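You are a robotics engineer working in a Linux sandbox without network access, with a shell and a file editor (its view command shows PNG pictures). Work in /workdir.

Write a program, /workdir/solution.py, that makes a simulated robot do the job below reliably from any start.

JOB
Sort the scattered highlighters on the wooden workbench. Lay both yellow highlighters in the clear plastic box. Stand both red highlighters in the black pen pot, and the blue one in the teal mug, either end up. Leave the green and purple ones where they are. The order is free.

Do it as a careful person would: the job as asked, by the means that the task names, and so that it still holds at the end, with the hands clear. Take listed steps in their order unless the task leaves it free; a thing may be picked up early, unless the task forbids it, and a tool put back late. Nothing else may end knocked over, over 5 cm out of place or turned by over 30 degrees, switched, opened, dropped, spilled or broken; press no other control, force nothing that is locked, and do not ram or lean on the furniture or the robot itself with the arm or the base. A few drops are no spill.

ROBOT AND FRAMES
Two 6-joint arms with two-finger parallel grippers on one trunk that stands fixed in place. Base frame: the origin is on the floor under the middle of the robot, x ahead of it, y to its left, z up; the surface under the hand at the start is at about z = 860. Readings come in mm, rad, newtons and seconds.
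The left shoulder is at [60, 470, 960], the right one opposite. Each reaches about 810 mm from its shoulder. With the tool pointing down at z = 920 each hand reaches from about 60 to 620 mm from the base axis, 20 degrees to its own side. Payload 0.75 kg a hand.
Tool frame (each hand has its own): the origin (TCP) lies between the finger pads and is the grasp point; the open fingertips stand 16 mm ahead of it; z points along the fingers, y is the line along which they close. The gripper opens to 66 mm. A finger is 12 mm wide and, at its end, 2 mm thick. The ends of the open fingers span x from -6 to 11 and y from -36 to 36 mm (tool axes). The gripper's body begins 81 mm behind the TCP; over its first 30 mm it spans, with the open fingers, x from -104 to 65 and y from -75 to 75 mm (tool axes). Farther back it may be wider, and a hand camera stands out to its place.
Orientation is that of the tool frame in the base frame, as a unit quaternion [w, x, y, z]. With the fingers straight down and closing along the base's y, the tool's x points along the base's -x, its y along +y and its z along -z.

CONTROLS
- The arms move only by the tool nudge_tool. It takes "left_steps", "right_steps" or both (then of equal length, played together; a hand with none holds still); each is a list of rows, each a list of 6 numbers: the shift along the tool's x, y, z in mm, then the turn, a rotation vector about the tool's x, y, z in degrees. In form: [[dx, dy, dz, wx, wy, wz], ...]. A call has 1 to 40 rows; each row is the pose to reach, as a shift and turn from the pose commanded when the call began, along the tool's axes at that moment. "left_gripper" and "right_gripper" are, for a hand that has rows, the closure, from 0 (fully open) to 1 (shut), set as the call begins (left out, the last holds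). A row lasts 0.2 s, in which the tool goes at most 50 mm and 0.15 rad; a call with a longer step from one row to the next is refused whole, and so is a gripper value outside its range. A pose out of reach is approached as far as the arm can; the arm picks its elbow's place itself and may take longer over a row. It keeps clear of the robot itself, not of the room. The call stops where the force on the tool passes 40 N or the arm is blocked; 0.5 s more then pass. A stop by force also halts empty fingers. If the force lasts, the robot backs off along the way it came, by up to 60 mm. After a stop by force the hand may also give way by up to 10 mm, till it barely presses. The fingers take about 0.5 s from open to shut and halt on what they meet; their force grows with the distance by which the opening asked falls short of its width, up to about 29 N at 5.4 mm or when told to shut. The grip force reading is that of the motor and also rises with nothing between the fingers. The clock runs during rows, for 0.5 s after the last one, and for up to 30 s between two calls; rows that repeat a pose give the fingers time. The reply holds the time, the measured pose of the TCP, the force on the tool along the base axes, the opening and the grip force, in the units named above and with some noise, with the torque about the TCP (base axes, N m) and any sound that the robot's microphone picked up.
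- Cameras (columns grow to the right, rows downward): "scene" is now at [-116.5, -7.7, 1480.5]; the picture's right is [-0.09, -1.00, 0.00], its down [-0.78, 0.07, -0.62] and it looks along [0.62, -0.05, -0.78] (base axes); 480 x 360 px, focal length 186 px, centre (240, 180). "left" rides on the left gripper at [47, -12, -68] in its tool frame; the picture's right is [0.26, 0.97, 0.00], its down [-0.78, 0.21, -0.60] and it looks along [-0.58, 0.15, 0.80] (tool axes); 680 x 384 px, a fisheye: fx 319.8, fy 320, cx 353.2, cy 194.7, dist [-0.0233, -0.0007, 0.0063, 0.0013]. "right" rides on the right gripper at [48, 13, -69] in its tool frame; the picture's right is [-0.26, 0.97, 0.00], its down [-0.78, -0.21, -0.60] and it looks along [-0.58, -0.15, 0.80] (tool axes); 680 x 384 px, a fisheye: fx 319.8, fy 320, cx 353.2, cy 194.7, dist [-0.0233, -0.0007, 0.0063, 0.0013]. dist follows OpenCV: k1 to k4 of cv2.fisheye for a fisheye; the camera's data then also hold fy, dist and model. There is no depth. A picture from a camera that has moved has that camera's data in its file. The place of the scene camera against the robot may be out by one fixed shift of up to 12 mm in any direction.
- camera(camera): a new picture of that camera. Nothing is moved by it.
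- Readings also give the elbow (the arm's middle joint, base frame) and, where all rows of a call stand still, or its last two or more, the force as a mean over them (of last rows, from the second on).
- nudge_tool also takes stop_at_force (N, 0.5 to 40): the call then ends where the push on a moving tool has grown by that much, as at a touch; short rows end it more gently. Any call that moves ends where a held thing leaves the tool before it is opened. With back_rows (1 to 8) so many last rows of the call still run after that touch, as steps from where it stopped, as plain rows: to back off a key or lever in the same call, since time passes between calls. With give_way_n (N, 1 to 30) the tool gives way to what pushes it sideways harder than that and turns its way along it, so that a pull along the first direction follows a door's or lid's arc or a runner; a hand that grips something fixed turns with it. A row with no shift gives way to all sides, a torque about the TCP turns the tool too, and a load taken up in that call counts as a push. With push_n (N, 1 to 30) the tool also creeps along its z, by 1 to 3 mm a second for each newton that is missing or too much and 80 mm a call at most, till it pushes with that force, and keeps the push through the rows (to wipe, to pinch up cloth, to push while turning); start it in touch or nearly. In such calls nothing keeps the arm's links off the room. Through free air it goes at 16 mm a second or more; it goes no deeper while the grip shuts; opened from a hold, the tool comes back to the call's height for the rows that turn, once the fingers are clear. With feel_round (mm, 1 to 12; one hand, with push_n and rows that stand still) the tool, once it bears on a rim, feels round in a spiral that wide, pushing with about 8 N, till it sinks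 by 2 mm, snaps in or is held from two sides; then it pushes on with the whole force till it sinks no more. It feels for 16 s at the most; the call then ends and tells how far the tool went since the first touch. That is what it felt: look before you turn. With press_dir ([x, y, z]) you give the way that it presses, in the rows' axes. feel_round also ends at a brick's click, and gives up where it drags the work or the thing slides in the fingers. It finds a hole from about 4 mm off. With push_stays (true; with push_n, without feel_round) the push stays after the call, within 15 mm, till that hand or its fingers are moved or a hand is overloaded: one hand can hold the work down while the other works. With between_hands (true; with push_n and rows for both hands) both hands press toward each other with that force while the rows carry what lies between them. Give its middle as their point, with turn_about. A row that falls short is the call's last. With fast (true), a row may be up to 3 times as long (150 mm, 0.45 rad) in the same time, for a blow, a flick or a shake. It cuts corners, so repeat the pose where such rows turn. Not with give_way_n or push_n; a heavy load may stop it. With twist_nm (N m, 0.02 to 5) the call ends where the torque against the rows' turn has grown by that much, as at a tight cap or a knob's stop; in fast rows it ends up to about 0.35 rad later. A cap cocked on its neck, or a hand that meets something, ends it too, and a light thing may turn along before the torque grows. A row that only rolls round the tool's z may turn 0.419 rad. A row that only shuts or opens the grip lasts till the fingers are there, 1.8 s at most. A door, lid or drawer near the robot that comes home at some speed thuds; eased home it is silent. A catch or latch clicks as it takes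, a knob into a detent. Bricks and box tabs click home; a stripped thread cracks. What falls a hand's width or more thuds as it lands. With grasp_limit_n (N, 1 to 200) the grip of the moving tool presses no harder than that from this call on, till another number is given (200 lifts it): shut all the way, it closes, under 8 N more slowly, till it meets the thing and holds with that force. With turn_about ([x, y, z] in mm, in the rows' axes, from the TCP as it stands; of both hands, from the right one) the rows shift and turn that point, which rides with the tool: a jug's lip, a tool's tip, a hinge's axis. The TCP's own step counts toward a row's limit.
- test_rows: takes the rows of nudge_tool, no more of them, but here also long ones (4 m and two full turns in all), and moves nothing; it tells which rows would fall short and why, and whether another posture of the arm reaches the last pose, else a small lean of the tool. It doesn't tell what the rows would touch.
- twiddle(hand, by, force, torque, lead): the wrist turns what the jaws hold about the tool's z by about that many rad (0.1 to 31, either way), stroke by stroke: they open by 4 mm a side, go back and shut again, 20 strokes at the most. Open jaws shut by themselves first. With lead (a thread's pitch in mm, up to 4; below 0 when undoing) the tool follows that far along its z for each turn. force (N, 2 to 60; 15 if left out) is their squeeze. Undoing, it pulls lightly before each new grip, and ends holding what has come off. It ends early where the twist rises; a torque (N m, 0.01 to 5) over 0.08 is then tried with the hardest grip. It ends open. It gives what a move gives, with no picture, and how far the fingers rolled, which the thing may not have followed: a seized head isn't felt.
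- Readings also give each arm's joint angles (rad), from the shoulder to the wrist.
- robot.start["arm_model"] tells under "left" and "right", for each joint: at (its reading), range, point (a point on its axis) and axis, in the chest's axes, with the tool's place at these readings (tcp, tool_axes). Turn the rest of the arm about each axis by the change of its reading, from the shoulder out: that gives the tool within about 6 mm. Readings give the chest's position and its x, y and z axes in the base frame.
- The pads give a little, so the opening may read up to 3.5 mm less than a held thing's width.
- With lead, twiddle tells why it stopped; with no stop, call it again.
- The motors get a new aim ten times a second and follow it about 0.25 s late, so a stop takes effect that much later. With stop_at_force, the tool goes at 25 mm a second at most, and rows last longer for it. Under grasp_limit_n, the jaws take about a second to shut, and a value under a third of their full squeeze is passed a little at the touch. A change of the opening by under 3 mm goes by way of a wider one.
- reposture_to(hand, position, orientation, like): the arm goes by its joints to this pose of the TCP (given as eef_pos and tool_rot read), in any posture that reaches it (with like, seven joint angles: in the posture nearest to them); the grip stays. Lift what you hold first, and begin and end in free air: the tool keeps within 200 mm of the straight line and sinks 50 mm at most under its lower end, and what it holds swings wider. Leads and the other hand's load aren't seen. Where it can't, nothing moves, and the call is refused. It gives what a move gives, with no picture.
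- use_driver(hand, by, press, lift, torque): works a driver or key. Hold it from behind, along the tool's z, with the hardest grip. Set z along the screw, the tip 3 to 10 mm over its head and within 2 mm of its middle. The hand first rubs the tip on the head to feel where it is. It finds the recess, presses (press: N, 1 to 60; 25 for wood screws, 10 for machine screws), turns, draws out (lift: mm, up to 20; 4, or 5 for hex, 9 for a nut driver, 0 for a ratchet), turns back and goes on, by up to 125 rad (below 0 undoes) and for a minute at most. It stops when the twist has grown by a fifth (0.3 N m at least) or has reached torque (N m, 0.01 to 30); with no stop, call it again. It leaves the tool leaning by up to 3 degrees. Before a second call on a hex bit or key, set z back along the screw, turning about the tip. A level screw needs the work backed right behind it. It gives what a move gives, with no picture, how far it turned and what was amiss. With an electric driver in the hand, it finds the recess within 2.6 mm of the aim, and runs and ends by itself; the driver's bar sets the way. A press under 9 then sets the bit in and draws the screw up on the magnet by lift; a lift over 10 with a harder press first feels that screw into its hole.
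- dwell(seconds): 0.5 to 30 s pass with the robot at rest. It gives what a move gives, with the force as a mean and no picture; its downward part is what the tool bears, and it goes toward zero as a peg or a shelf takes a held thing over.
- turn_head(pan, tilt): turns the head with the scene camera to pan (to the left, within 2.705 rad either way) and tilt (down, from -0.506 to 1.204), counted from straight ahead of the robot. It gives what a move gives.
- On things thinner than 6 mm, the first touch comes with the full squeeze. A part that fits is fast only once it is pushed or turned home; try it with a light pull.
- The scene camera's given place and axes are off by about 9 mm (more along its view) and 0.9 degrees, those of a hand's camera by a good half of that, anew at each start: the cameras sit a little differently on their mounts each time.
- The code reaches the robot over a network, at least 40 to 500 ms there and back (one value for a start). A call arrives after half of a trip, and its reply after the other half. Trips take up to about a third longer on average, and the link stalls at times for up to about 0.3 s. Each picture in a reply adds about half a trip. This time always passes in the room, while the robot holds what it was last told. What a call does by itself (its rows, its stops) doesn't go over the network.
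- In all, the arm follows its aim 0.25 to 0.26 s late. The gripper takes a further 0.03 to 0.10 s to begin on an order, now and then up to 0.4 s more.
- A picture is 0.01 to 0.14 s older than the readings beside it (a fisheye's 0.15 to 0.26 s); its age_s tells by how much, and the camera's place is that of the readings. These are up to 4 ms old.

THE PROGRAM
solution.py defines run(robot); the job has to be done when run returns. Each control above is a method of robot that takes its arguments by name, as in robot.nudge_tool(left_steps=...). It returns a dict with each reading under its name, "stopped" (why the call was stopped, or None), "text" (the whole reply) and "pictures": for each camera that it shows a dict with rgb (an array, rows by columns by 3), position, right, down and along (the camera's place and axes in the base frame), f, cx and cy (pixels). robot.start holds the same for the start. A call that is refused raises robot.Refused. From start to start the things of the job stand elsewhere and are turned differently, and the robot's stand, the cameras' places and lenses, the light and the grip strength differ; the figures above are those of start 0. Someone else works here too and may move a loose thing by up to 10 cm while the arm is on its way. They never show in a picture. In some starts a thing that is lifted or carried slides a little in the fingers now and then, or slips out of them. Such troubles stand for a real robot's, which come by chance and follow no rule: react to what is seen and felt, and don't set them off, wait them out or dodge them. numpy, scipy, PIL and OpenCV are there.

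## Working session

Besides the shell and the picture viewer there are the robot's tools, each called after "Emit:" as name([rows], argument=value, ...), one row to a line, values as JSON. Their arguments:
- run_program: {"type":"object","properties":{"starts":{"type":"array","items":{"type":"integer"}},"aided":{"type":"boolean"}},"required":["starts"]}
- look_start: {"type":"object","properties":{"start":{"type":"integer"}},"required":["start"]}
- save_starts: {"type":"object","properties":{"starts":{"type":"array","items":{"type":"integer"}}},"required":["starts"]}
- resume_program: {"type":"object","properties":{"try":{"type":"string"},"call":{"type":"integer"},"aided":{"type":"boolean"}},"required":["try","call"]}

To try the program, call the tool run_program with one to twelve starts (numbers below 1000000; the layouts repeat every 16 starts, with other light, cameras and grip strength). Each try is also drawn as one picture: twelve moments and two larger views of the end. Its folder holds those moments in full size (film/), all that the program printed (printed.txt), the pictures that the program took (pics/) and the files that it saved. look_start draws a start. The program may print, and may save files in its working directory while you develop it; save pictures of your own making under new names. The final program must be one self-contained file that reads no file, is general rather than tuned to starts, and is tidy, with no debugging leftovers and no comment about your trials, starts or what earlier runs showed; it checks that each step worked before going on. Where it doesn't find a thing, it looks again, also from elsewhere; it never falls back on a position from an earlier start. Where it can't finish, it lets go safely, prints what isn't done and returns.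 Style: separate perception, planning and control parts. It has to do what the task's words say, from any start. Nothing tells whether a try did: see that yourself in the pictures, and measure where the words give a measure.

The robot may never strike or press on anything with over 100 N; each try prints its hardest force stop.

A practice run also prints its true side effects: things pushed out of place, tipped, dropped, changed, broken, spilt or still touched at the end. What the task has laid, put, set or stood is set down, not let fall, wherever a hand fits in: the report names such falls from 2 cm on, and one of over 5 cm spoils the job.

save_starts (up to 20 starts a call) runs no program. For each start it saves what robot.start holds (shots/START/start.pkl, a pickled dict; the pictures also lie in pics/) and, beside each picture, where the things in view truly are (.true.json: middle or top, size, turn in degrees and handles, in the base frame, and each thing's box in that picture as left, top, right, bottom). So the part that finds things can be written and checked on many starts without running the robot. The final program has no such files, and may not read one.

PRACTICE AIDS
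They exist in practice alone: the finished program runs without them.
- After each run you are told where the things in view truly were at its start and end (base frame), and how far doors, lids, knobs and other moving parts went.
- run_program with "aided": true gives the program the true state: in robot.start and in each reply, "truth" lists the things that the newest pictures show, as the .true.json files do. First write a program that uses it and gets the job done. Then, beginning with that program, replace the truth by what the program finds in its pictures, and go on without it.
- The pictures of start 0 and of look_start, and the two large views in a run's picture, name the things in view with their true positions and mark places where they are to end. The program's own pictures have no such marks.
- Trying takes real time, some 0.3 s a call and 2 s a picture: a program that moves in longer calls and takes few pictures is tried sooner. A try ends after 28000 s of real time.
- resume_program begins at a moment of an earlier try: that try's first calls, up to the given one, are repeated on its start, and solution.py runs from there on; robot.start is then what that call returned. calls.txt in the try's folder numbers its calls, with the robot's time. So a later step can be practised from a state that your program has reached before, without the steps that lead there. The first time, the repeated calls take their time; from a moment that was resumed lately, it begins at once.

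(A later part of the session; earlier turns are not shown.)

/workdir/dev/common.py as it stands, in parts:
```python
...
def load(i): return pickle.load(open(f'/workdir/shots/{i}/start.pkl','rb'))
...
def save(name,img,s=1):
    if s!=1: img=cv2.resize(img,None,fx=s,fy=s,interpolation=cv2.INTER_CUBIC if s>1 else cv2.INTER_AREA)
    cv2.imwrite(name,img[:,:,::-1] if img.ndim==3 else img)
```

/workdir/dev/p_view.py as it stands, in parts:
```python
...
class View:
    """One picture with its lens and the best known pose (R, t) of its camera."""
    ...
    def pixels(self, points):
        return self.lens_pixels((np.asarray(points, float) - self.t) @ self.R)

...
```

```bash
cd /workdir; ls -la . dev runs; cat dev/p_geom.py; cat dev/p_view.py
```

```text
.:
total 36
drwxr-xr-x  7 agent agent 4096 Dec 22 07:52 .
drwxr-xr-x 22 root  root  4096 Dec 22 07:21 ..
drwxr-xr-x  2 agent agent 4096 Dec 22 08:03 dev
drwxr-xr-x  2 agent agent 4096 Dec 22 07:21 pics
drwxr-xr-x  8 agent agent 4096 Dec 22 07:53 runs
drwxr-xr-x 18 agent agent 4096 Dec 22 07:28 shots
-rw-r--r--  1 agent agent 5386 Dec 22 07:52 solution.py
drwxr-xr-x  3 agent agent 4096 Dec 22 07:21 start0

dev:
total 64
drwxr-xr-x 2 agent agent 4096 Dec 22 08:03 .
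drwxr-xr-x 7 agent agent 4096 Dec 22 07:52 ..
-rw-r--r-- 1 agent agent 2196 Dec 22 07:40 a1.py
-rw-r--r-- 1 agent agent  597 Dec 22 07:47 a2.py
-rw-r--r-- 1 agent agent 3461 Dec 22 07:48 a3.py
-rw-r--r-- 1 agent agent 2639 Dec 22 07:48 a4.py
-rw-r--r-- 1 agent agent  962 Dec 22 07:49 a5.py
-rw-r--r-- 1 agent agent 2137 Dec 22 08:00 a6.py
-rw-r--r-- 1 agent agent 4313 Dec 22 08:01 a7.py
-rw-r--r-- 1 agent agent 1871 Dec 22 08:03 a8.py
-rw-r--r-- 1 agent agent 2301 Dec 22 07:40 common.py
-rw-r--r-- 1 agent agent 1795 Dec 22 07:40 kin.py
-rw-r--r-- 1 agent agent 1249 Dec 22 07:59 p_geom.py
-rw-r--r-- 1 agent agent 6658 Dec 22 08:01 p_view.py

runs:
total 32
drwxr-xr-x 8 agent agent 4096 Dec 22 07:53 .
drwxr-xr-x 7 agent agent 4096 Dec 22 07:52 ..
drwxr-xr-x 4 agent agent 4096 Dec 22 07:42 002_start5
drwxr-xr-x 4 agent agent 4096 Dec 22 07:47 003_start5
drwxr-xr-x 4 agent agent 4096 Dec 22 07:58 004_start1
drwxr-xr-x 4 agent agent 4096 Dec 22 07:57 004_start10
drwxr-xr-x 4 agent agent 4096 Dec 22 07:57 004_start5
drwxr-xr-x 4 agent agent 4096 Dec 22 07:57 004_start6
import itertools

import cv2
import numpy as np
from scipy.optimize import least_squares
from scipy.spatial.transform import Rotation

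# ----------------------------------------------------------------------------
# The things of the job and the hand (mm)
# ----------------------------------------------------------------------------
BENCH_Z = 860.0
PEN_LENGTH, PEN_RADIUS = 144.5, 7.0
PEN_Z = BENCH_Z + PEN_RADIUS
UP = np.array([0.0, 0.0, 1.0])
SIDES = ("left", "right")


def unit(v):
    v = np.asarray(v, float)
    return v / np.maximum(np.linalg.norm(v, axis=-1, keepdims=True), 1e-12)


def rot(vector):
    """Rotation matrix (or a stack of them) of a rotation vector."""
    v = np.asarray(vector, float)
    angle = np.linalg.norm(v, axis=-1)[..., None, None] + 1e-12
    k = np.cross(v[..., None, :], -np.eye(3)) / angle
    return np.eye(3) + np.sin(angle) * k + (1 - np.cos(angle)) * k @ k


def rot_vector(matrix):
    return Rotation.from_matrix(matrix).as_rotvec()


def from_quaternion(q):
    return Rotation.from_quat([q[1], q[2], q[3], q[0]]).as_matrix()


def heading(angle):
    """Level unit vector (or a stack of them) at this azimuth."""
    return np.stack([np.cos(angle), np.sin(angle), np.zeros_like(angle, float)], -1)
from p_geom import *
# ----------------------------------------------------------------------------
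# Perception: pictures and what is found in them
# ----------------------------------------------------------------------------
WOOD_RGB = np.array([190.0, 140.0, 85.0], np.float32)
COLOURS = {  # hue from, hue to (degrees), least saturation; with the wood as white balance
    "red": (338, 372, 0.42), "yellow": (41, 58, 0.45), "green": (70, 150, 0.38),
    "teal": (155, 183, 0.40), "blue": (187, 209, 0.30), "purple": (248, 315, 0.27)}
PEN_COLOURS = ("red", "yellow", "blue", "green", "purple")


def disc(size):
    return cv2.getStructuringElement(cv2.MORPH_ELLIPSE, (size, size))


class View:
    """One picture with its lens and the best known pose (R, t) of its camera."""

    def __init__(self, name, picture):
        self.name = name
        self.f = np.array([picture["f"], picture.get("fy", picture["f"])])
        self.centre = np.array([picture["cx"], picture["cy"]]) - 0.5
        self.dist = picture["dist"] if picture.get("model") == "fisheye" else None
        axes = np.stack([picture["right"], picture["down"], picture["along"]], 1)
        self.R = self.given_R = Rotation.from_matrix(axes).as_matrix()
        self.t = self.given_t = np.array(picture["position"], float)
        self.rgb = self._balance(np.asarray(picture["rgb"], np.float32))
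        self.hsv = cv2.cvtColor(self.rgb / 255, cv2.COLOR_RGB2HSV)
        self.hidden = self._hidden()

    def _balance(self, rgb):
        if self.dist is not None:
            rgb = cv2.GaussianBlur(rgb, (0, 0), 0.7)
        h, s, v = cv2.split(cv2.cvtColor(rgb / 255, cv2.COLOR_RGB2HSV))
        wood = (h > 15) & (h < 46) & (s > 0.3) & (v > 0.15)
        return rgb * (WOOD_RGB / np.median(rgb[wood], 0)) if wood.sum() > 500 else rgb

    def _hidden(self):
        """Pixels on or beside the robot's dark parts and the picture's border."""
        fisheye = self.dist is not None
        dark = ((self.hsv[..., 2] < 0.40) & (self.hsv[..., 1] < 0.55)) | (self.hsv[..., 2] < 0.15)
        dark = cv2.morphologyEx(dark.astype(np.uint8), cv2.MORPH_OPEN, disc(9 if fisheye else 3))
        dark[[0, -1]] = dark[:, [0, -1]] = 1
        return cv2.dilate(dark, disc(9 if fisheye else 5)) > 0

    def mask(self, colour):
        low, high, saturation = COLOURS[colour]
        h, s, v = cv2.split(self.hsv)
        return (((h - low) % 360 < high - low) & (s > saturation) & (v > 0.22)).astype(np.uint8)

    def _bend(self, angle):
        return 1 + sum(k * angle ** (2 * i + 2) for i, k in enumerate(self.dist))

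    def lens_rays(self, pixels):
        """Unit rays of pixels (column, row) in the camera's own frame."""
        xy = (np.asarray(pixels, float) - self.centre) / self.f
        radius = np.linalg.norm(xy, axis=-1, keepdims=True) + 1e-12
        angle = np.arctan(radius)
        if self.dist is not None:
            for _ in range(6):
                angle = radius / self._bend(angle)
        return np.concatenate([np.sin(angle) * xy / radius, np.cos(angle)], -1)

    def lens_pixels(self, points):
        """Pixels of points given in the camera's own frame."""
        radius = np.linalg.norm(points[..., :2], axis=-1, keepdims=True) + 1e-9
        angle = np.minimum(np.arctan2(radius, points[..., 2:]), 1.45)
        spread = np.tan(angle) if self.dist is None else angle * self._bend(angle)
        return self.centre + self.f * spread * points[..., :2] / radius

    def pixels(self, points):
        return self.lens_pixels((np.asarray(points, float) - self.t) @ self.R)

    def on_level(self, lens_rays, z):
        """Where rays meet the level plane at height z."""
        rays = lens_rays @ self.R.T
        return self.t + rays * (z - self.t[2]) / np.minimum(rays[..., 2:], -0.02)

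    def sample(self, image, points, outside=0):
        """Values of an image of this view at a 2-D array of points in the room."""
        pixels = self.pixels(points).astype(np.float32)
        return cv2.remap(image.astype(np.float32), pixels, None, cv2.INTER_LINEAR,
                         borderValue=(outside,) * 4)


class Streak:
    """A lying highlighter, or a part of one, in a view: rays to both ends of its axis."""

    def __init__(self, colour, rays, free, cap_lead):
        self.colour, self.rays, self.free = colour, rays, np.array(free)
        self.cap_lead = cap_lead  # how much thicker (mm) the second end is than the first


def find_streaks(view, colours=PEN_COLOURS, z=PEN_Z):
    streaks = []
    for colour in colours:
        mask = view.mask(colour)
        if view.dist is not None:
            mask = cv2.morphologyEx(mask, cv2.MORPH_OPEN, disc(3))
        joined = cv2.morphologyEx(mask, cv2.MORPH_CLOSE, disc(3 if view.dist is None else 9))
        count, labels, stats, _ = cv2.connectedComponentsWithStats(joined)
        for label in range(1, count):
            if stats[label, cv2.CC_STAT_AREA] >= (10 if view.dist is None else 80):
                blob = labels == label
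                if mask[blob].mean() > 0.6:
                    streak = measure_streak(view, colour, np.argwhere(blob)[:, ::-1], z)
                    streaks += [streak] if streak else []
    return streaks


def measure_streak(view, colour, pixels, z):
    rays = view.lens_rays(pixels)
    points = view.on_level(rays, z)
    distance = np.linalg.norm(points - view.t, axis=1)
    if distance.max() > 5 * (view.t[2] - z):
        return None
    weight = distance ** 3 * (rays[:, 2] ** 3 if view.dist is None else 1)
    middle = np.average(points, 0, weight)
    axis = np.linalg.eigh(np.cov(points.T, aweights=weight))[1][:, -1]
    along = (points - middle) @ axis
    across = np.cross(points - middle, axis)[:, 2]
    # The thickness is measured square to the line of sight.
    normal = unit(np.cross(axis, middle - view.t))
    across = across * abs(np.cross(axis, UP) @ normal)
    length, width = np.ptp(along), np.sqrt(12 * np.average(across ** 2, weights=weight))
    if not (35 < length < 230 and 6 < width < 23 and length > 3 * width):
        return None
    ends, free, widths = [], [], []
    for sign in (-1, 1):
        depth = (sign * along).max() - sign * along
        tip = depth < 3 + distance / view.f[0]
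        free.append(not view.hidden[pixels[tip, 1], pixels[tip, 0]].any())
        widths.append(np.sqrt(12) * np.std(across[depth < 0.27 * length]))
        end = middle + sign * axis * (sign * along).max()
        overhang = 4.5 * abs((end - view.t) @ axis) / (view.t[2] - z)
        ends.append(end - sign * axis * overhang)
    return Streak(colour, unit(np.array(ends) - view.t) @ view.R, free, widths[1] - widths[0])
```

```bash
cd /workdir; cat dev/common.py; cat dev/kin.py; cat solution.py
```

```text
import pickle, json, numpy as np, cv2
from scipy.spatial.transform import Rotation as Rot
def load(i): return pickle.load(open(f'/workdir/shots/{i}/start.pkl','rb'))
def truth(i):
    seen={}
    for c in ['scene','left','right']:
        for t in json.load(open(f'/workdir/shots/{i}/pics/000_{c}.true.json'))['things']:
            seen[(t['name'],tuple(t['centre']))]=t
    return list(seen.values())
def true_pens(things):
    out=[]
    caps=[np.array(t['centre']) for t in things if t['name']=='highlighter cap']
    for t in things:
        if t['name']=='highlighter':
            c=np.array(t['centre'])
            for k in caps:
                if 52<np.linalg.norm(k-c)<60:
                    u=(k-c)/np.linalg.norm(k-c); 
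                    if abs(u[2])<0.1:
                        u[2]=0.01; k=k.copy(); k[2]=868.
                    out.append((c-64.5*u,k+24*u))
    return out
def camR(p):
    R=np.stack([p['right'],p['down'],p['along']],1); return Rot.from_matrix(R).as_matrix()
def projc(p,X):
    X=np.atleast_2d(X)
    if 'dist' in p and p.get('model')=='fisheye':
        r=np.hypot(X[:,0],X[:,1])+1e-9; th=np.arctan2(r,X[:,2]); k=p['dist']
        td=th*(1+k[0]*th**2+k[1]*th**4+k[2]*th**6+k[3]*th**8)
        return np.stack([p['cx']+p['f']*td*X[:,0]/r,p['cy']+p['fy']*td*X[:,1]/r],1)
    return np.stack([p['cx']+p['f']*X[:,0]/X[:,2],p['cy']+p['f']*X[:,1]/X[:,2]],1)
def proj(p,X,R=None,t=None):
    R=camR(p) if R is None else R; t=np.array(p['position']) if t is None else t
    return projc(p,(np.atleast_2d(X)-t)@R)
def raysc(p,uv):
    uv=np.atleast_2d(uv).astype(float)
    if p.get('model')=='fisheye':
        x=(uv[:,0]-p['cx'])/p['f']; y=(uv[:,1]-p['cy'])/p['fy']; td=np.hypot(x,y)+1e-12; th=td.copy(); k=p['dist']
        for _ in range(8): th=td/(1+k[0]*th**2+k[1]*th**4+k[2]*th**6+k[3]*th**8)
        return np.stack([np.sin(th)*x/td,np.sin(th)*y/td,np.cos(th)],1)
    d=np.stack([(uv[:,0]-p['cx'])/p['f'],(uv[:,1]-p['cy'])/p['f'],np.ones(len(uv))],1)
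    return d/np.linalg.norm(d,axis=1,keepdims=True)
def q2R(q): return Rot.from_quat([q[1],q[2],q[3],q[0]]).as_matrix()
def save(name,img,s=1):
    if s!=1: img=cv2.resize(img,None,fx=s,fy=s,interpolation=cv2.INTER_CUBIC if s>1 else cv2.INTER_AREA)
    cv2.imwrite(name,img[:,:,::-1] if img.ndim==3 else img)
import numpy as np
from scipy.spatial.transform import Rotation as Rot
def rotv(v): return Rot.from_rotvec(v).as_matrix()
def logR(R): return Rot.from_matrix(R).as_rotvec()
def q2R(q): return Rot.from_quat([q[1],q[2],q[3],q[0]]).as_matrix()
def R2q(R):
    x,y,z,w=Rot.from_matrix(R).as_quat(); return [float(w),float(x),float(y),float(z)]
class Kin:
    def __init__(s,start,side):
        m=start['arm_model'][side]; idx=[0,1,3,4,5,6]; s.idx=idx
        o=np.array(start['chest position'])
        s.q0=np.array(m['at'])[idx]; s.lim=np.array(m['range'])[idx]
        s.pt=np.array(m['point'])[idx]+o; s.ax=np.array(m['axis'])[idx]; s.ax/=np.linalg.norm(s.ax,axis=1,keepdims=True)
        s.p0=np.array(m['tcp'])+o; s.R0=Rot.from_matrix(np.array(m['tool_axes']).T).as_matrix()
    def fk(s,q,full=False):
        R=np.eye(3); t=np.zeros(3); A=[];P=[]
        for i in range(6):
            A.append(R@s.ax[i]); P.append(R@s.pt[i]+t)
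            Ri=rotv(s.ax[i]*(q[i]-s.q0[i])); t=t+R@(s.pt[i]-Ri@s.pt[i]); R=R@Ri
        p=R@s.p0+t; R=R@s.R0
        if full: return p,R,np.array(A),np.array(P)
        return p,R
    def ik(s,p,R,q):
        q=np.array(q,float)
        for it in range(60):
            pc,Rc,A,P=s.fk(q,True)
            e=np.r_[p-pc,200*logR(R@Rc.T)]
            if np.linalg.norm(e)<0.05: break
            J=np.vstack([np.cross(A,pc-P).T,200*A.T])
            dq=np.linalg.solve(J.T@J+25*np.eye(6),J.T@e); dq*=min(1,0.3/np.abs(dq).max())
            q=np.clip(q+dq,s.lim[:,0],s.lim[:,1])
        return q,np.linalg.norm(e)
def tool(heading,tilt=0,lean=0):
    """heading: azimuth of -x tool when pointing down; tilt: z swung toward the heading"""
    R=np.diag([-1.,1,-1]); return rotv([0,0,np.radians(heading)])@rotv([0,-np.radians(tilt),0])@rotv([np.radians(lean),0,0])@R
import numpy as np
from scipy.spatial.transform import Rotation as Rot
def rotv(v): return Rot.from_rotvec(v).as_matrix()
def logR(R): return Rot.from_matrix(R).as_rotvec()
def q2R(q): return Rot.from_quat([q[1],q[2],q[3],q[0]]).as_matrix()
def R2q(R):
    x,y,z,w=Rot.from_matrix(R).as_quat(); return [float(w),float(x),float(y),float(z)]
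class Kin:
    def __init__(s,start,side):
        m=start['arm_model'][side]; idx=[0,1,3,4,5,6]; s.idx=idx
        o=np.array(start['chest position'])
        s.q0=np.array(m['at'])[idx]; s.lim=np.array(m['range'])[idx]
        s.pt=np.array(m['point'])[idx]+o; s.ax=np.array(m['axis'])[idx]; s.ax/=np.linalg.norm(s.ax,axis=1,keepdims=True)
        s.p0=np.array(m['tcp'])+o; s.R0=Rot.from_matrix(np.array(m['tool_axes']).T).as_matrix()
    def fk(s,q,full=False):
        R=np.eye(3); t=np.zeros(3); A=[];P=[]
        for i in range(6):
            A.append(R@s.ax[i]); P.append(R@s.pt[i]+t)
            Ri=rotv(s.ax[i]*(q[i]-s.q0[i])); t=t+R@(s.pt[i]-Ri@s.pt[i]); R=R@Ri
        p=R@s.p0+t; R=R@s.R0
        if full: return p,R,np.array(A),np.array(P)
        return p,R
    def ik(s,p,R,q):
        q=np.array(q,float)
        for it in range(60):
            pc,Rc,A,P=s.fk(q,True)
            e=np.r_[p-pc,200*logR(R@Rc.T)]
            if np.linalg.norm(e)<0.05: break
            J=np.vstack([np.cross(A,pc-P).T,200*A.T])
            dq=np.linalg.solve(J.T@J+25*np.eye(6),J.T@e); dq*=min(1,0.3/np.abs(dq).max())
            q=np.clip(q+dq,s.lim[:,0],s.lim[:,1])
        return q,np.linalg.norm(e)
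def tool(heading,tilt=0,lean=0):
    """heading: azimuth of -x tool when pointing down; tilt: z swung toward the heading"""
    R=np.diag([-1.,1,-1]); return rotv([0,0,np.radians(heading)])@rotv([0,-np.radians(tilt),0])@rotv([np.radians(lean),0,0])@R
import pickle
LOG=[]
def ik2(k,p,R):
    best=None
    for j6 in (-2,0,2):
        q=k.q0.copy(); q[1:]=[0.3,1.2,0,1.3,j6]
        q,e=k.ik(p,R,q)
        if q[4]<0.2: e+=100
        if best is None or e<best[1]-0.1: best=(q,e)
    return best
class Arm:
    def __init__(s,robot,side):
        s.r=robot; s.side=side; s.k=Kin(robot.start,side); s.last=robot.start
    def note(s,tag,rep):
        s.last=rep; LOG.append((s.side,tag,s.cp.copy(),s.cR.copy(),rep))
    def rep(s,p,R):
        r=s.r.reposture_to(hand=s.side,position=[float(v) for v in p],orientation=R2q(R)); s.cp=np.array(p,float); s.cR=R; s.note('repost',r); s.qc=s.k.ik(s.cp,R,s.k.q0)[0]
    def go(s,p,R,grip=None,hold=1):
        q,e=ik2(s.k,np.array(p,float),R)
        if e>1: print('skip',s.side,p,q.round(2),round(e)); return False
        n=1
        while True:
            P=[s.k.fk(s.qc+(q-s.qc)*f) for f in np.arange(n+1)/n]
            if all(np.linalg.norm(a[0]-b[0])<35 and np.linalg.norm(logR(a[1].T@b[1]))<0.135 for a,b in zip(P,P[1:])): break
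            n+=1
        P=P[1:]+[P[-1]]*hold
        for i in range(0,len(P),20):
            rows=[[float(v) for v in np.r_[s.cR.T@(a-s.cp),np.degrees(logR(s.cR.T@b))]] for a,b in P[i:i+20]]
            a={s.side+'_steps':rows}
            if grip is not None: a[s.side+'_gripper']=grip
            r=s.r.nudge_tool(**a); s.cp,s.cR=P[i:i+20][-1]
        s.qc=q; s.note('go',r)
        if r['stopped']: print(s.side,p,r['stopped'])
        return True
    def pic(s,cam=None):
        r=s.r.camera(camera=cam or s.side); LOG.append((s.side,'pic',s.cp.copy(),s.cR.copy(),r))
def poses(T,sg):
    o={t['name']:np.array(t['centre'])*[1,sg,1] for t in T}
    pens=sorted([np.array(t['centre'])*[1,sg,1] for t in T if t['name']=='highlighter' and t['centre'][0]<500],key=lambda c:-c[1])
    out=[((260,130,1080),tool(0,-10)),((330,200,1060),tool(-60,0)),((400,200,1060),tool(-110,-10)),((330,60,1060),tool(45,-10)),((330,100,1060),tool(90,-30)),((420,150,1070),tool(30,-20)),((420,100,1070),tool(-35,15))]
    for c in (pens[0],pens[2]):
        out+=[(c+[0,50,140],tool(-90,20)),(c+[0,30,80],tool(-90,30)),(c+[0,50,140],tool(-90,20)),(c+[0,20,140],tool(90,-25)),(c+[0,20,70],tool(90,-30)),(c+[0,20,140],tool(90,-25))]
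    b=o['plastic box']; c=o['pen pot' if sg>0 else 'mug']
    d=rotv(np.radians(35)*np.array([0.7,0.7,0])*-1)
    out+=[(b*[1,1,0]+[-100,100,1060],d@tool(90)),(b*[1,1,0]+[-40,40,1020],d@tool(90)),(b*[1,1,0]+[-100,100,1060],tool(-40,15)),(b*[1,1,0]+[-40,40,1030],d@tool(0))]
    out+=[(c*[1,1,0]+[-130,60,1080],tool(-30,10)),(c*[1,1,0]+[-70,30,1080],tool(120,-35)),(c*[1,1,0]+[-20,10,1080],tool(125,-48))]
    return out
def run(robot):
    L=Arm(robot,'left'); Rr=Arm(robot,'right')
    L.rep([250,330,1100],tool(0)); Rr.rep([250,-330,1100],tool(0))
    L.pic('scene'); T=LOG[-1][4]['truth']
    T=T['things'] if isinstance(T,dict) else T
    for A,sg in((Rr,-1),(L,1)):
        M=np.diag([1.,sg,1])
        for p,R in poses(T,sg):
            if A.go(M@np.array(p),M@R@M): A.pic()
        A.go([250,330*sg,1100],tool(0))
    if abs(robot.start['head pan, tilt'][0]-0.201)<0.0005:
        L.go([370,60,1185],tool(90,-30))
        for roll,g in [(r,0.78) for r in (90,120,150,180,210,240,270,315,360)]+[(360,0),(270,0)]:
            if Rr.go([400,0,1040],tool(0,88)@rotv([0,0,np.radians(roll)]),grip=g,hold=4): Rr.pic('left')
        Rr.go([300,-250,1060],tool(0)); L.go([300,250,1060],tool(0,-30))
        for g in (0,0.25,0.5,0.78,1): L.go([300,250,1060],tool(0,-30),grip=g,hold=5); L.pic()
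    pickle.dump((robot.start,LOG),open('log.pkl','wb'))
```

```bash
cd /workdir; cat dev/a6.py; cat dev/a7.py; cat dev/a8.py
```

```text
from p_view import *
import common as C, kin as K, pickle, sys
from a4 import grav
np.set_printoptions(precision=1,suppress=True,linewidth=200)
def tpens(T):
    P=[]
    for t in T:
        if t['name']=='highlighter' and t['centre'][2]<869 and t['centre'][0]<500:
            a=np.radians(t['yaw']+90); c=np.array(t['centre'])+7.75*heading(a); P.append([c[0],c[1],a])
    P.sort(key=lambda a:a[0]); return list(zip(['yellow','red','yellow','blue','red'],map(np.array,P)))
def getdata(run,side):
    st,L=pickle.load(open(run+'/log.pkl','rb')); k=K.Kin(st,side); out=[]; last=None
    for l in L:
        if l[0]==side and l[1]!='pic': last=l
        if l[0]==side and l[1]=='pic' and side in l[4]['pictures']:
            v=View(side,l[4]['pictures'][side]); r=last[4]
            v.Rm=K.q2R(r[side+'_tool_rot']); v.pm=np.array(r[side+'_eef_pos']); v.w=r[side+'_gripper_width']
            v.q=k.ik(v.pm,v.Rm,np.array(r[side+'_joint angles'])[k.idx])[0]; v.qc=k.ik(last[2],last[3],v.q)[0]; v.g=grav(k,v.q); v.fk=k.fk(v.q)
            v.sg=np.tanh((v.q-v.qc-np.array([0,.018,.014,0,0,0]))/0.004); v.truth=l[4].get('truth')
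            v.S=find_streaks(v)
            if v.w>60: out.append(v)
    return k,out
def draw(v,extra=()):
    im=np.clip(v.rgb,0,255).astype(np.uint8).copy(); im[v.hidden]//=2
    for s in v.S:
        uv=v.lens_pixels(s.rays); cv2.line(im,*[tuple(int(x) for x in p.round()) for p in uv],(0,0,0),1)
        for p,f in zip(uv,s.free): cv2.circle(im,tuple(int(x) for x in p.round()),4,(255,255,255) if f else (255,0,255),1)
    for P in extra:
        for p in v.pixels(P): cv2.circle(im,tuple(int(x) for x in p.round()),1,(0,255,0),-1)
    return im
if __name__=='__main__':
    D={}
    for run,st in (('003_start5',5),('004_start1',1),('004_start5',5),('004_start6',6),('004_start10',10)):
        for side in SIDES: D[run,side]=getdata('../runs/'+run,side)+(tpens(C.truth(st)),)
    pickle.dump(D,open('/tmp/D.pkl','wb'))
    V=D['004_start6','right'][1]; ims=[draw(V[i]) for i in (0,1,2,3,4,5,8,11,14,17,20,22,23,24,25)]
    C.save('/tmp/a.png',np.vstack([np.hstack(ims[i:i+3]) for i in range(0,15,3)]),0.8)
from a6 import *
D=pickle.load(open('/tmp/D.pkl','rb'))
BL={'off':6,'mr':3,'mt':3,'flex':4,'br':3,'bt':3,'wrot':3,'lash':6,'len':3,'L':1,'hrot':3,'ext':9,'ec':12}
SG={'off':5,'mr':.5,'mt':8,'flex':1,'br':3,'bt':15,'wrot':5,'lash':1,'len':10,'L':3,'hrot':5,'ext':50,'ec':2}
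def fkb(k,Q,ln=np.zeros(3)):
    R=np.tile(np.eye(3),(len(Q),1,1)); t=np.zeros((len(Q),3)); A=[]
    for i in range(6):
        Ri=rot(k.ax[i]*(Q[:,i:i+1]-k.q0[i])); t=t+(R@(k.pt[i]-Ri@k.pt[i])[...,None])[...,0]; R=R@Ri
        if i==1: t=t+R@unit(k.pt[2]-k.pt[1])*ln[0]
        if i==3: t=t+R@unit(k.pt[4]-k.pt[3])*ln[1]
    return R@k.p0+t,R@k.R0
class P:
    def __init__(s,k,V):
        s.k=k; s.V=V; s.Q=np.array([v.q for v in V]); s.G=np.array([v.g for v in V]); s.SG=np.array([v.sg for v in V])
        s.Rc=np.array([v.Rm.T@v.given_R for v in V]); s.tc=np.array([v.Rm.T@(v.given_t-v.pm) for v in V])
    def poses(s,x):
        Q=s.Q+np.radians(x['off']+np.r_[0,x['flex'],0]*s.G+x['lash']*s.SG+x['ec'][:6]*np.sin(s.Q)+x['ec'][6:]*np.cos(s.Q))
        p,R=fkb(s.k,Q,x['len']); Rb=rot(np.radians(x['br'])); p=s.k.pt[1]+(p-s.k.pt[1])@Rb.T+x['bt']; R=rot(np.radians(x['wrot']))@Rb@R@rot(np.radians(x['hrot']))
        return R@rot(np.radians(x['mr']))@s.Rc, p+(R@(s.tc+x['mt'])[...,None])[...,0], p, R
def res(R,t,ray,pen,free,L):
    d=(R@ray[...,None])[...,0]; u=heading(pen[:,2]); c=np.c_[pen[:,:2],np.full(len(pen),867.3)]
    hit=t+d*((867-t[:,2])/np.minimum(d[:,2],-.05))[:,None]; s=((hit-c)*u).sum(1)
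    s=np.where(free,np.sign(s)*(72.25+L),np.clip(s,-73,73))
    return (unit(c+s[:,None]*u-t)-d)*320
EXT={'green':[(700,20,-0.9),(800,-130,0.6)],'purple':[(820,40,-1.2)]}
def assoc(Pb,pens,x,thr):
    R,t=Pb.poses(x)[:2]; O=[]
    for i,v in enumerate(Pb.V):
        v.R,v.t=R[i],t[i]
        for s in v.S:
            best=None
            for j,(c,p) in enumerate(pens):
                if c==s.colour:
                    e=np.linalg.norm(res(R[[i,i]],t[[i,i]],s.rays,np.array([p,p]),s.free,0),axis=1); e=np.sort(e); e=(e[0]+min(e[1],thr*1.5))/2
                    if best is None or e<best[0]: best=(e,j)
            if best and best[0]<thr:
                for m in range(2): O.append((i,best[1],s.rays[m],s.free[m]))
    return [np.array(a) for a in zip(*O)]
def zero(): return {b:np.zeros(n) for b,n in BL.items()}
def fit(Pb,pens,use,O,init):
    def un(v):
        x=zero(); i=0
        for b in use: x[b]=v[i:i+BL[b]]; i+=BL[b]
        return x
    PP=np.array([p for c,p in pens]); sg=np.concatenate([np.full(BL[b],SG[b]) for b in use])
    def f(v):
        x=un(v); R,t=Pb.poses(x)[:2]; Q=PP.copy()
        if len(Q)>5: Q[5:]+=x['ext'].reshape(3,3)*[1,1,.01]
        return np.r_[res(R[O[0]],t[O[0]],O[2],Q[O[1]],O[3],x['L'][0]).ravel(),v/sg]
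    r=least_squares(f,np.concatenate([init[b] for b in use]),loss='cauchy',f_scale=2,max_nfev=40)
    return un(r.x),np.linalg.norm(r.fun[:3*len(O[0])].reshape(-1,3),axis=1)
if __name__=='__main__':
  OUT={}
  for key,(k,V,pens) in D.items():
    Pb=P(k,V); x=zero()
    if key[0].endswith('5') and key[1]=='right': x['off']=np.array([-1.83, 1.01, -1.21, 9.8, -1.89, 0.92]); x['bt']=np.array([-14.,-8,0])
    for thr in (45,25,12,8):
        O=assoc(Pb,pens,x,thr); x,e=fit(Pb,pens,['off','mr','mt','bt','br'],O,x)
    # far pens
    assoc(Pb,pens,x,8); F={'g0':[],'g1':[],'p':[]}
    for v in V:
        for s in v.S:
            X=v.on_level(s.rays,867); c=X.mean(0); d=X[1]-X[0]
            if s.colour in('green','purple') and s.free.all() and 130<np.linalg.norm(d)<160 and c[0]>660:
                a=np.arctan(d[1]/d[0]); F['p' if s.colour=='purple' else 'g0' if a<0 else 'g1'].append([c[0],c[1],a])
    if all(F.values()): pens=pens+[(c,np.median(F[n],0)) for c,n in (('green','g0'),('green','g1'),('purple','p'))]
    O=assoc(Pb,pens,x,8); print(key,len(O[0]),[p.round(1).tolist() for c,p in pens[5:]])
    OUT[key]=(Pb,pens,O,x)
    for use in (['off'],['off','bt'],['off','bt','br'],['off','bt','flex'],['off','bt','br','flex','len'],['off','bt','br','flex','lash'],['off','bt','br','flex','ec']):
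        y,e=fit(Pb,pens,use+['mr','mt','L','ext'],O,x); print('  med %.2f m80 %.2f'%(np.median(e),np.percentile(e,80)),' '.join(b+str(y[b].round(1).tolist()) for b in use+['mr','mt','L'] if b!='ec').replace(', ',' '))
  pickle.dump(OUT,open('/tmp/OUT.pkl','wb'))
from a7 import *
OUT=pickle.load(open('/tmp/OUT.pkl','rb'))
for key,(Pb,pens,O,x) in OUT.items():
    if key[0][:3]=='003': continue
    lag=np.array([v.q-v.qc for v in Pb.V])*1000; dq=np.diff(Pb.Q,axis=0); lag=lag[1:]
    print(key,'mount sd',Pb.tc.std(0).round(2),Pb.tc.mean(0).round(1),' '.join('j%d +%.0f±%.0f -%.0f±%.0f |'%(j+1,lag[dq[:,j]>.03,j].mean(),lag[dq[:,j]>.03,j].std(),lag[dq[:,j]<-.03,j].mean(),lag[dq[:,j]<-.03,j].std()) for j in range(6)))
st,L=pickle.load(open('../runs/004_start1/log.pkl','rb'))
prev=None
for l in L:
    T=l[4].get('truth')
    if l[1]!='pic': last=l
    if T:
        T=T['things'] if isinstance(T,dict) else T
        m=[t['centre'] for t in T if t['name']=='mug']
        if m and m!=prev: print(last[4]['time_s'],l[0],l[2].round(),m); prev=m
        elif m and m[0][0]<520: print('  ',last[4]['time_s'],l[0],l[2].round())
# fingertips
def tips(V):
    g=np.percentile(np.array([v.rgb[...,0] for v in V[:7]]),75,axis=0).astype(np.float32); g=cv2.resize(g,None,fx=4,fy=4,interpolation=cv2.INTER_CUBIC)
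    n,l=cv2.connectedComponents((g<105).astype(np.uint8)); out=[]
    v=V[0]; Rc=v.Rm.T@v.given_R; tc=v.Rm.T@(v.given_t-v.pm)
    for sy in (-1,1):
        c=v.lens_pixels((np.array([5,sy*33,16])-tc)@Rc); P=np.argwhere(l>0)[:,::-1]/4-0.375; P=P[np.linalg.norm(P-c,axis=1)<55]
        up=c-v.lens_pixels((np.array([5,sy*36,0])-tc)@Rc); up=unit(unit(up)+[0,-1]); out.append(P[np.argsort(P@up)[-3:]].mean(0))
    return np.array(out)
rows=[]
for key,(Pb,pens,O,x) in OUT.items():
    y,e=fit(Pb,pens,['off','bt','br','mr','mt','L','ext'],O,x); uv=tips(Pb.V); v=Pb.V[0]
    Rc=rot(np.radians(y['mr']))@Pb.Rc.mean(0); tc=Pb.tc.mean(0)+y['mt']; d=v.lens_rays(uv)@Rc.T
    X=tc+d*((16-tc[2])/d[:,2:]); k=66/(X[1,1]-X[0,1]); print(key,uv.ravel(),'at z16',X[:,:2].ravel(),'at w66',(tc+(X-tc)*k).mean(0),'skew',(X[1,0]-X[0,0]).round(1))
```

View /workdir/start0/pics/000_scene.png

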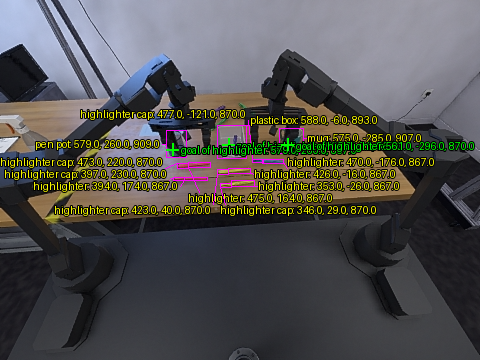

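```bash
cd /workdir; cat runs/004_start6/printed.txt; cat runs/004_start6/calls.txt | head -20; python -c "
import pickle
st,L=pickle.load(open('runs/004_start6/log.pkl','rb'))
print(st['arm_model']['left']); print(st['arm_model']['right'])
print(L[0][4]['text']); print(L[3][4]['text'])
print({k:v for k,v in L[2][4]['pictures']['scene'].items() if k!='rgb'})
print(L[2][4]['truth'])
"
```

```text
1 2.4 s reposture_to
2 4.2 s reposture_to
3 4.4 s camera
4 6.8 s nudge_tool
5 7.1 s camera
6 9.8 s nudge_tool
7 10.0 s camera
8 12.5 s nudge_tool
9 12.7 s camera
10 17.6 s nudge_tool
11 18.8 s nudge_tool
12 18.9 s camera
13 21.4 s nudge_tool
14 21.6 s camera
15 24.4 s nudge_tool
16 24.6 s camera
17 27.9 s nudge_tool
18 28.1 s camera
19 30.7 s nudge_tool
20 30.9 s camera
{'at': [1.06605, 0.56182, 0.0, 0.44122, 0.00227, 2.15094, 1.0636], 'range': [[-3.05433, 3.05433], [-1.81514, 1.22173], [0.0, 0.0], [0.03491, 3.10669], [-3.05433, 3.05433], [-1.8326, 2.19911], [-3.05433, 3.05433]], 'point': [[60.0, 470.0, -48.1], [60.0, 470.0, 0.0], [60.0, 470.0, 0.0], [161.7, 286.0, 222.2], [243.2, 138.4, 329.7], [284.0, 64.6, 383.5], [283.2, 65.7, 278.8]], 'axis': [[0.0, 0.0, -1.0], [0.8753, 0.4836, 0.0], [0.0, 0.0, 0.0], [0.8753, 0.4836, 0.0], [-0.4077, 0.738, -0.5377], [0.8759, 0.4825, -0.002], [0.0077, -0.0099, 0.9999]], 'slides': [False, False, False, False, False, False, False], 'tcp': [282.5, 66.6, 183.8], 'tool_axes': [[-1.0, 0.0028, 0.0069], [0.0029, 0.9999, 0.0098], [-0.0069, 0.0099, -0.9999]]}
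{'at': [0.87179, 0.148, 0.0, 1.09624, 0.00035, 1.90747, 0.87232], 'range': [[-3.05433, 3.05433], [-1.81514, 1.22173], [0.0, 0.0], [0.03491, 3.10669], [-3.05433, 3.05433], [-1.8326, 2.19911], [-3.05433, 3.05433]], 'point': [[60.0, -470.0, -48.0], [60.0, -470.0, 0.0], [60.0, -470.0, 0.0], [126.3, -391.1, 287.9], [248.2, -246.1, 352.1], [309.2, -173.6, 384.2], [308.5, -174.3, 279.4]], 'axis': [[0.0, 0.0, 1.0], [-0.7655, 0.6435, 0.0], [0.0, 0.0, 0.0], [-0.7655, 0.6435, 0.0], [0.6094, 0.725, 0.3208], [-0.7656, 0.6434, 0.0004], [-0.0068, -0.0075, -0.9999]], 'slides': [False, False, False, False, False, False, False], 'tcp': [307.9, -175.1, 184.4], 'tool_axes': [[-1.0, 0.0011, 0.006], [0.0011, 1.0, -0.0075], [-0.0061, -0.0075, -1.0]]}
time_s: 2.4
left_eef_pos: [251.8, 327.7, 1095.2]
left_tool_rot: [-0.01, -0.002, 1.0, 0.007]
left_ft_force: [7.9, -7.2, 8.0]
left_torque: [0.31, 0.27, 0.03]
left_gripper_width: 65.8
left_finger_force: 0.1
left_joint angles: [0.637, -0.375, 0.0, 1.833, 0.002, 1.709, 0.639]
left_elbow: [19.0, 501.5, 1259.7]
right_eef_pos: [307.8, -175.1, 1144.2]
right_tool_rot: [-0.004, 0.001, 1.0, -0.003]
right_ft_force: [1.1, 2.3, 1.4]
right_torque: [0.02, 0.01, 0.02]
right_gripper_width: 66.3
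right_finger_force: 0.0
right_joint angles: [0.873, 0.148, 0.0, 1.096, 0.0, 1.908, 0.873]
right_elbow: [127.7, -391.9, 1246.7]
chest position: [0.0, -0.2, 960.1]
chest axes: [[1.0, 0.0, 0.0], [0.0, 1.0, 0.0], [0.0, 0.0, 1.0]]
head pan, tilt: [-0.286, 0.663]
time_s: 6.8
left_eef_pos: [251.4, 328.1, 1094.7]
left_tool_rot: [-0.01, -0.002, 1.0, 0.007]
left_ft_force: [7.1, -6.4, 5.2]
left_torque: [0.22, 0.27, 0.09]
left_gripper_width: 65.8
left_finger_force: 0.0
left_joint angles: [0.637, -0.377, 0.0, 1.836, 0.002, 1.707, 0.639]
left_elbow: [15.8, 503.1, 1260.2]
right_eef_pos: [258.9, -133.0, 1078.0]
right_tool_rot: [-0.091, 0.001, 0.996, -0.005]
right_ft_force: [-8.7, -14.9, -9.8]
right_torque: [0.28, -0.36, -0.08]
right_gripper_width: 66.3
right_finger_force: 0.0
right_joint angles: [0.965, 0.187, 0.0, 1.281, 0.147, 1.785, 0.99]
right_elbow: [126.1, -375.2, 1243.3]
right joints allow a turn about the tool's z of: [1.92, -4.014]
chest position: [0.0, -0.2, 960.1]
chest axes: [[1.0, 0.0, 0.0], [0.0, 1.0, 0.0], [0.0, 0.0, 1.0]]
head pan, tilt: [-0.286, 0.663]
{'position': array([-105.4,  -29.9, 1504.1]), 'right': array([-0.2818, -0.9595,  0.    ]), 'down': array([-0.5901,  0.1733, -0.7885]), 'along': array([ 0.7565, -0.2222, -0.615 ]), 'f': 185.6, 'cx': 240.0, 'cy': 180.0, 'age_s': 0.122}
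[{'name': 'highlighter', 'centre': [376.0, -66.0, 867.0], 'size': [14.0, 14.0, 129.0], 'yaw': 5.0, 'tilt': 89, 'foot_top_z': [856.0, 878.0]}, {'name': 'plastic box', 'centre': [525.0, -40.0, 893.0], 'size': [132.0, 174.0, 66.0], 'yaw': -86.0, 'tilt': 0, 'foot_top_z': [860.0, 926.0]}, {'name': 'highlighter', 'centre': [303.0, -76.0, 867.0], 'size': [14.0, 14.0, 129.0], 'yaw': 5.0, 'tilt': 89, 'foot_top_z': [856.0, 878.0]}, {'name': 'highlighter', 'centre': [344.0, 124.0, 867.0], 'size': [14.0, 14.0, 129.0], 'yaw': -5.0, 'tilt': 89, 'foot_top_z': [856.0, 878.0]}, {'name': 'pen pot', 'centre': [542.0, 139.0, 909.0], 'size': [80.0, 80.0, 98.0], 'yaw': 5.0, 'tilt': 0, 'foot_top_z': [860.0, 958.0]}, {'name': 'highlighter', 'centre': [425.0, 114.0, 867.0], 'size': [14.0, 14.0, 129.0], 'yaw': 5.0, 'tilt': 89, 'foot_top_z': [856.0, 878.0]}, {'name': 'highlighter', 'centre': [420.0, -226.0, 867.0], 'size': [14.0, 14.0, 129.0], 'yaw': -10.0, 'tilt': 89, 'foot_top_z': [856.0, 878.0]}, {'name': 'mug', 'centre': [536.0, -285.0, 907.0], 'size': [116.0, 78.0, 95.0], 'yaw': 136.0, 'tilt': 0, 'foot_top_z': [860.0, 955.0], 'handles': [[498.0, -247.0, 915.0]]}, {'name': 'highlighter cap', 'centre': [347.0, 180.0, 870.0], 'size': [16.0, 20.0, 48.0], 'yaw': -5.0, 'tilt': 89, 'foot_top_z': [857.0, 883.0]}, {'name': 'highlighter cap', 'centre': [423.0, 170.0, 870.0], 'size': [16.0, 20.0, 48.0], 'yaw': 5.0, 'tilt': 89, 'foot_top_z': [857.0, 883.0]}, {'name': 'highlighter cap', 'centre': [427.0, -171.0, 870.0], 'size': [16.0, 20.0, 48.0], 'yaw': -10.0, 'tilt': 89, 'foot_top_z': [857.0, 883.0]}, {'name': 'highlighter cap', 'centre': [296.0, -21.0, 870.0], 'size': [16.0, 20.0, 48.0], 'yaw': 5.0, 'tilt': 89, 'foot_top_z': [857.0, 883.0]}, {'name': 'highlighter cap', 'centre': [373.0, -10.0, 870.0],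 'size': [16.0, 20.0, 48.0], 'yaw': 5.0, 'tilt': 89, 'foot_top_z': [857.0, 883.0]}, {'name': 'highlighter', 'centre': [518.0, -54.0, 871.0], 'size': [14.0, 14.0, 129.0], 'yaw': -99.0, 'tilt': 89, 'foot_top_z': [860.0, 882.0]}]
```

```bash
cd /workdir/dev; ls /tmp/*.pkl; python - <<'E'
from a6 import *
D=pickle.load(open('/tmp/D.pkl','rb'))
ims=[]
for key,idx in ((('004_start6','left'),(0,1,5,6,19,21,23,24)),(('004_start10','right'),(0,1,5,6,19,21,23,24))):
    V=D[key][1]
    ims+=[np.clip(V[i].rgb,0,255).astype(np.uint8) for i in idx if i<len(V)]
while len(ims)%4: ims.append(ims[0]*0)
C.save('/tmp/a.png',np.vstack([np.hstack(ims[i:i+4]) for i in range(0,len(ims),4)]),0.72)
ims=[]
for s in (1,5,6,10):
    st,L=pickle.load(open(f'../runs/004_start{s}/log.pkl','rb')); v=View('scene',L[2][4]['pictures']['scene'])
    c=v.pixels([480,0,870]).round().astype(int); ims.append(np.clip(v.rgb,0,255).astype(np.uint8)[c[1]-50:c[1]+50,c[0]-100:c[0]+100])
C.save('/tmp/b.png',np.vstack([np.hstack(ims[:2]),np.hstack(ims[2:])]),4.5)
E
```

```text
/tmp/D.pkl
/tmp/OUT.pkl
/tmp/left5.pkl
/tmp/right5.pkl
```

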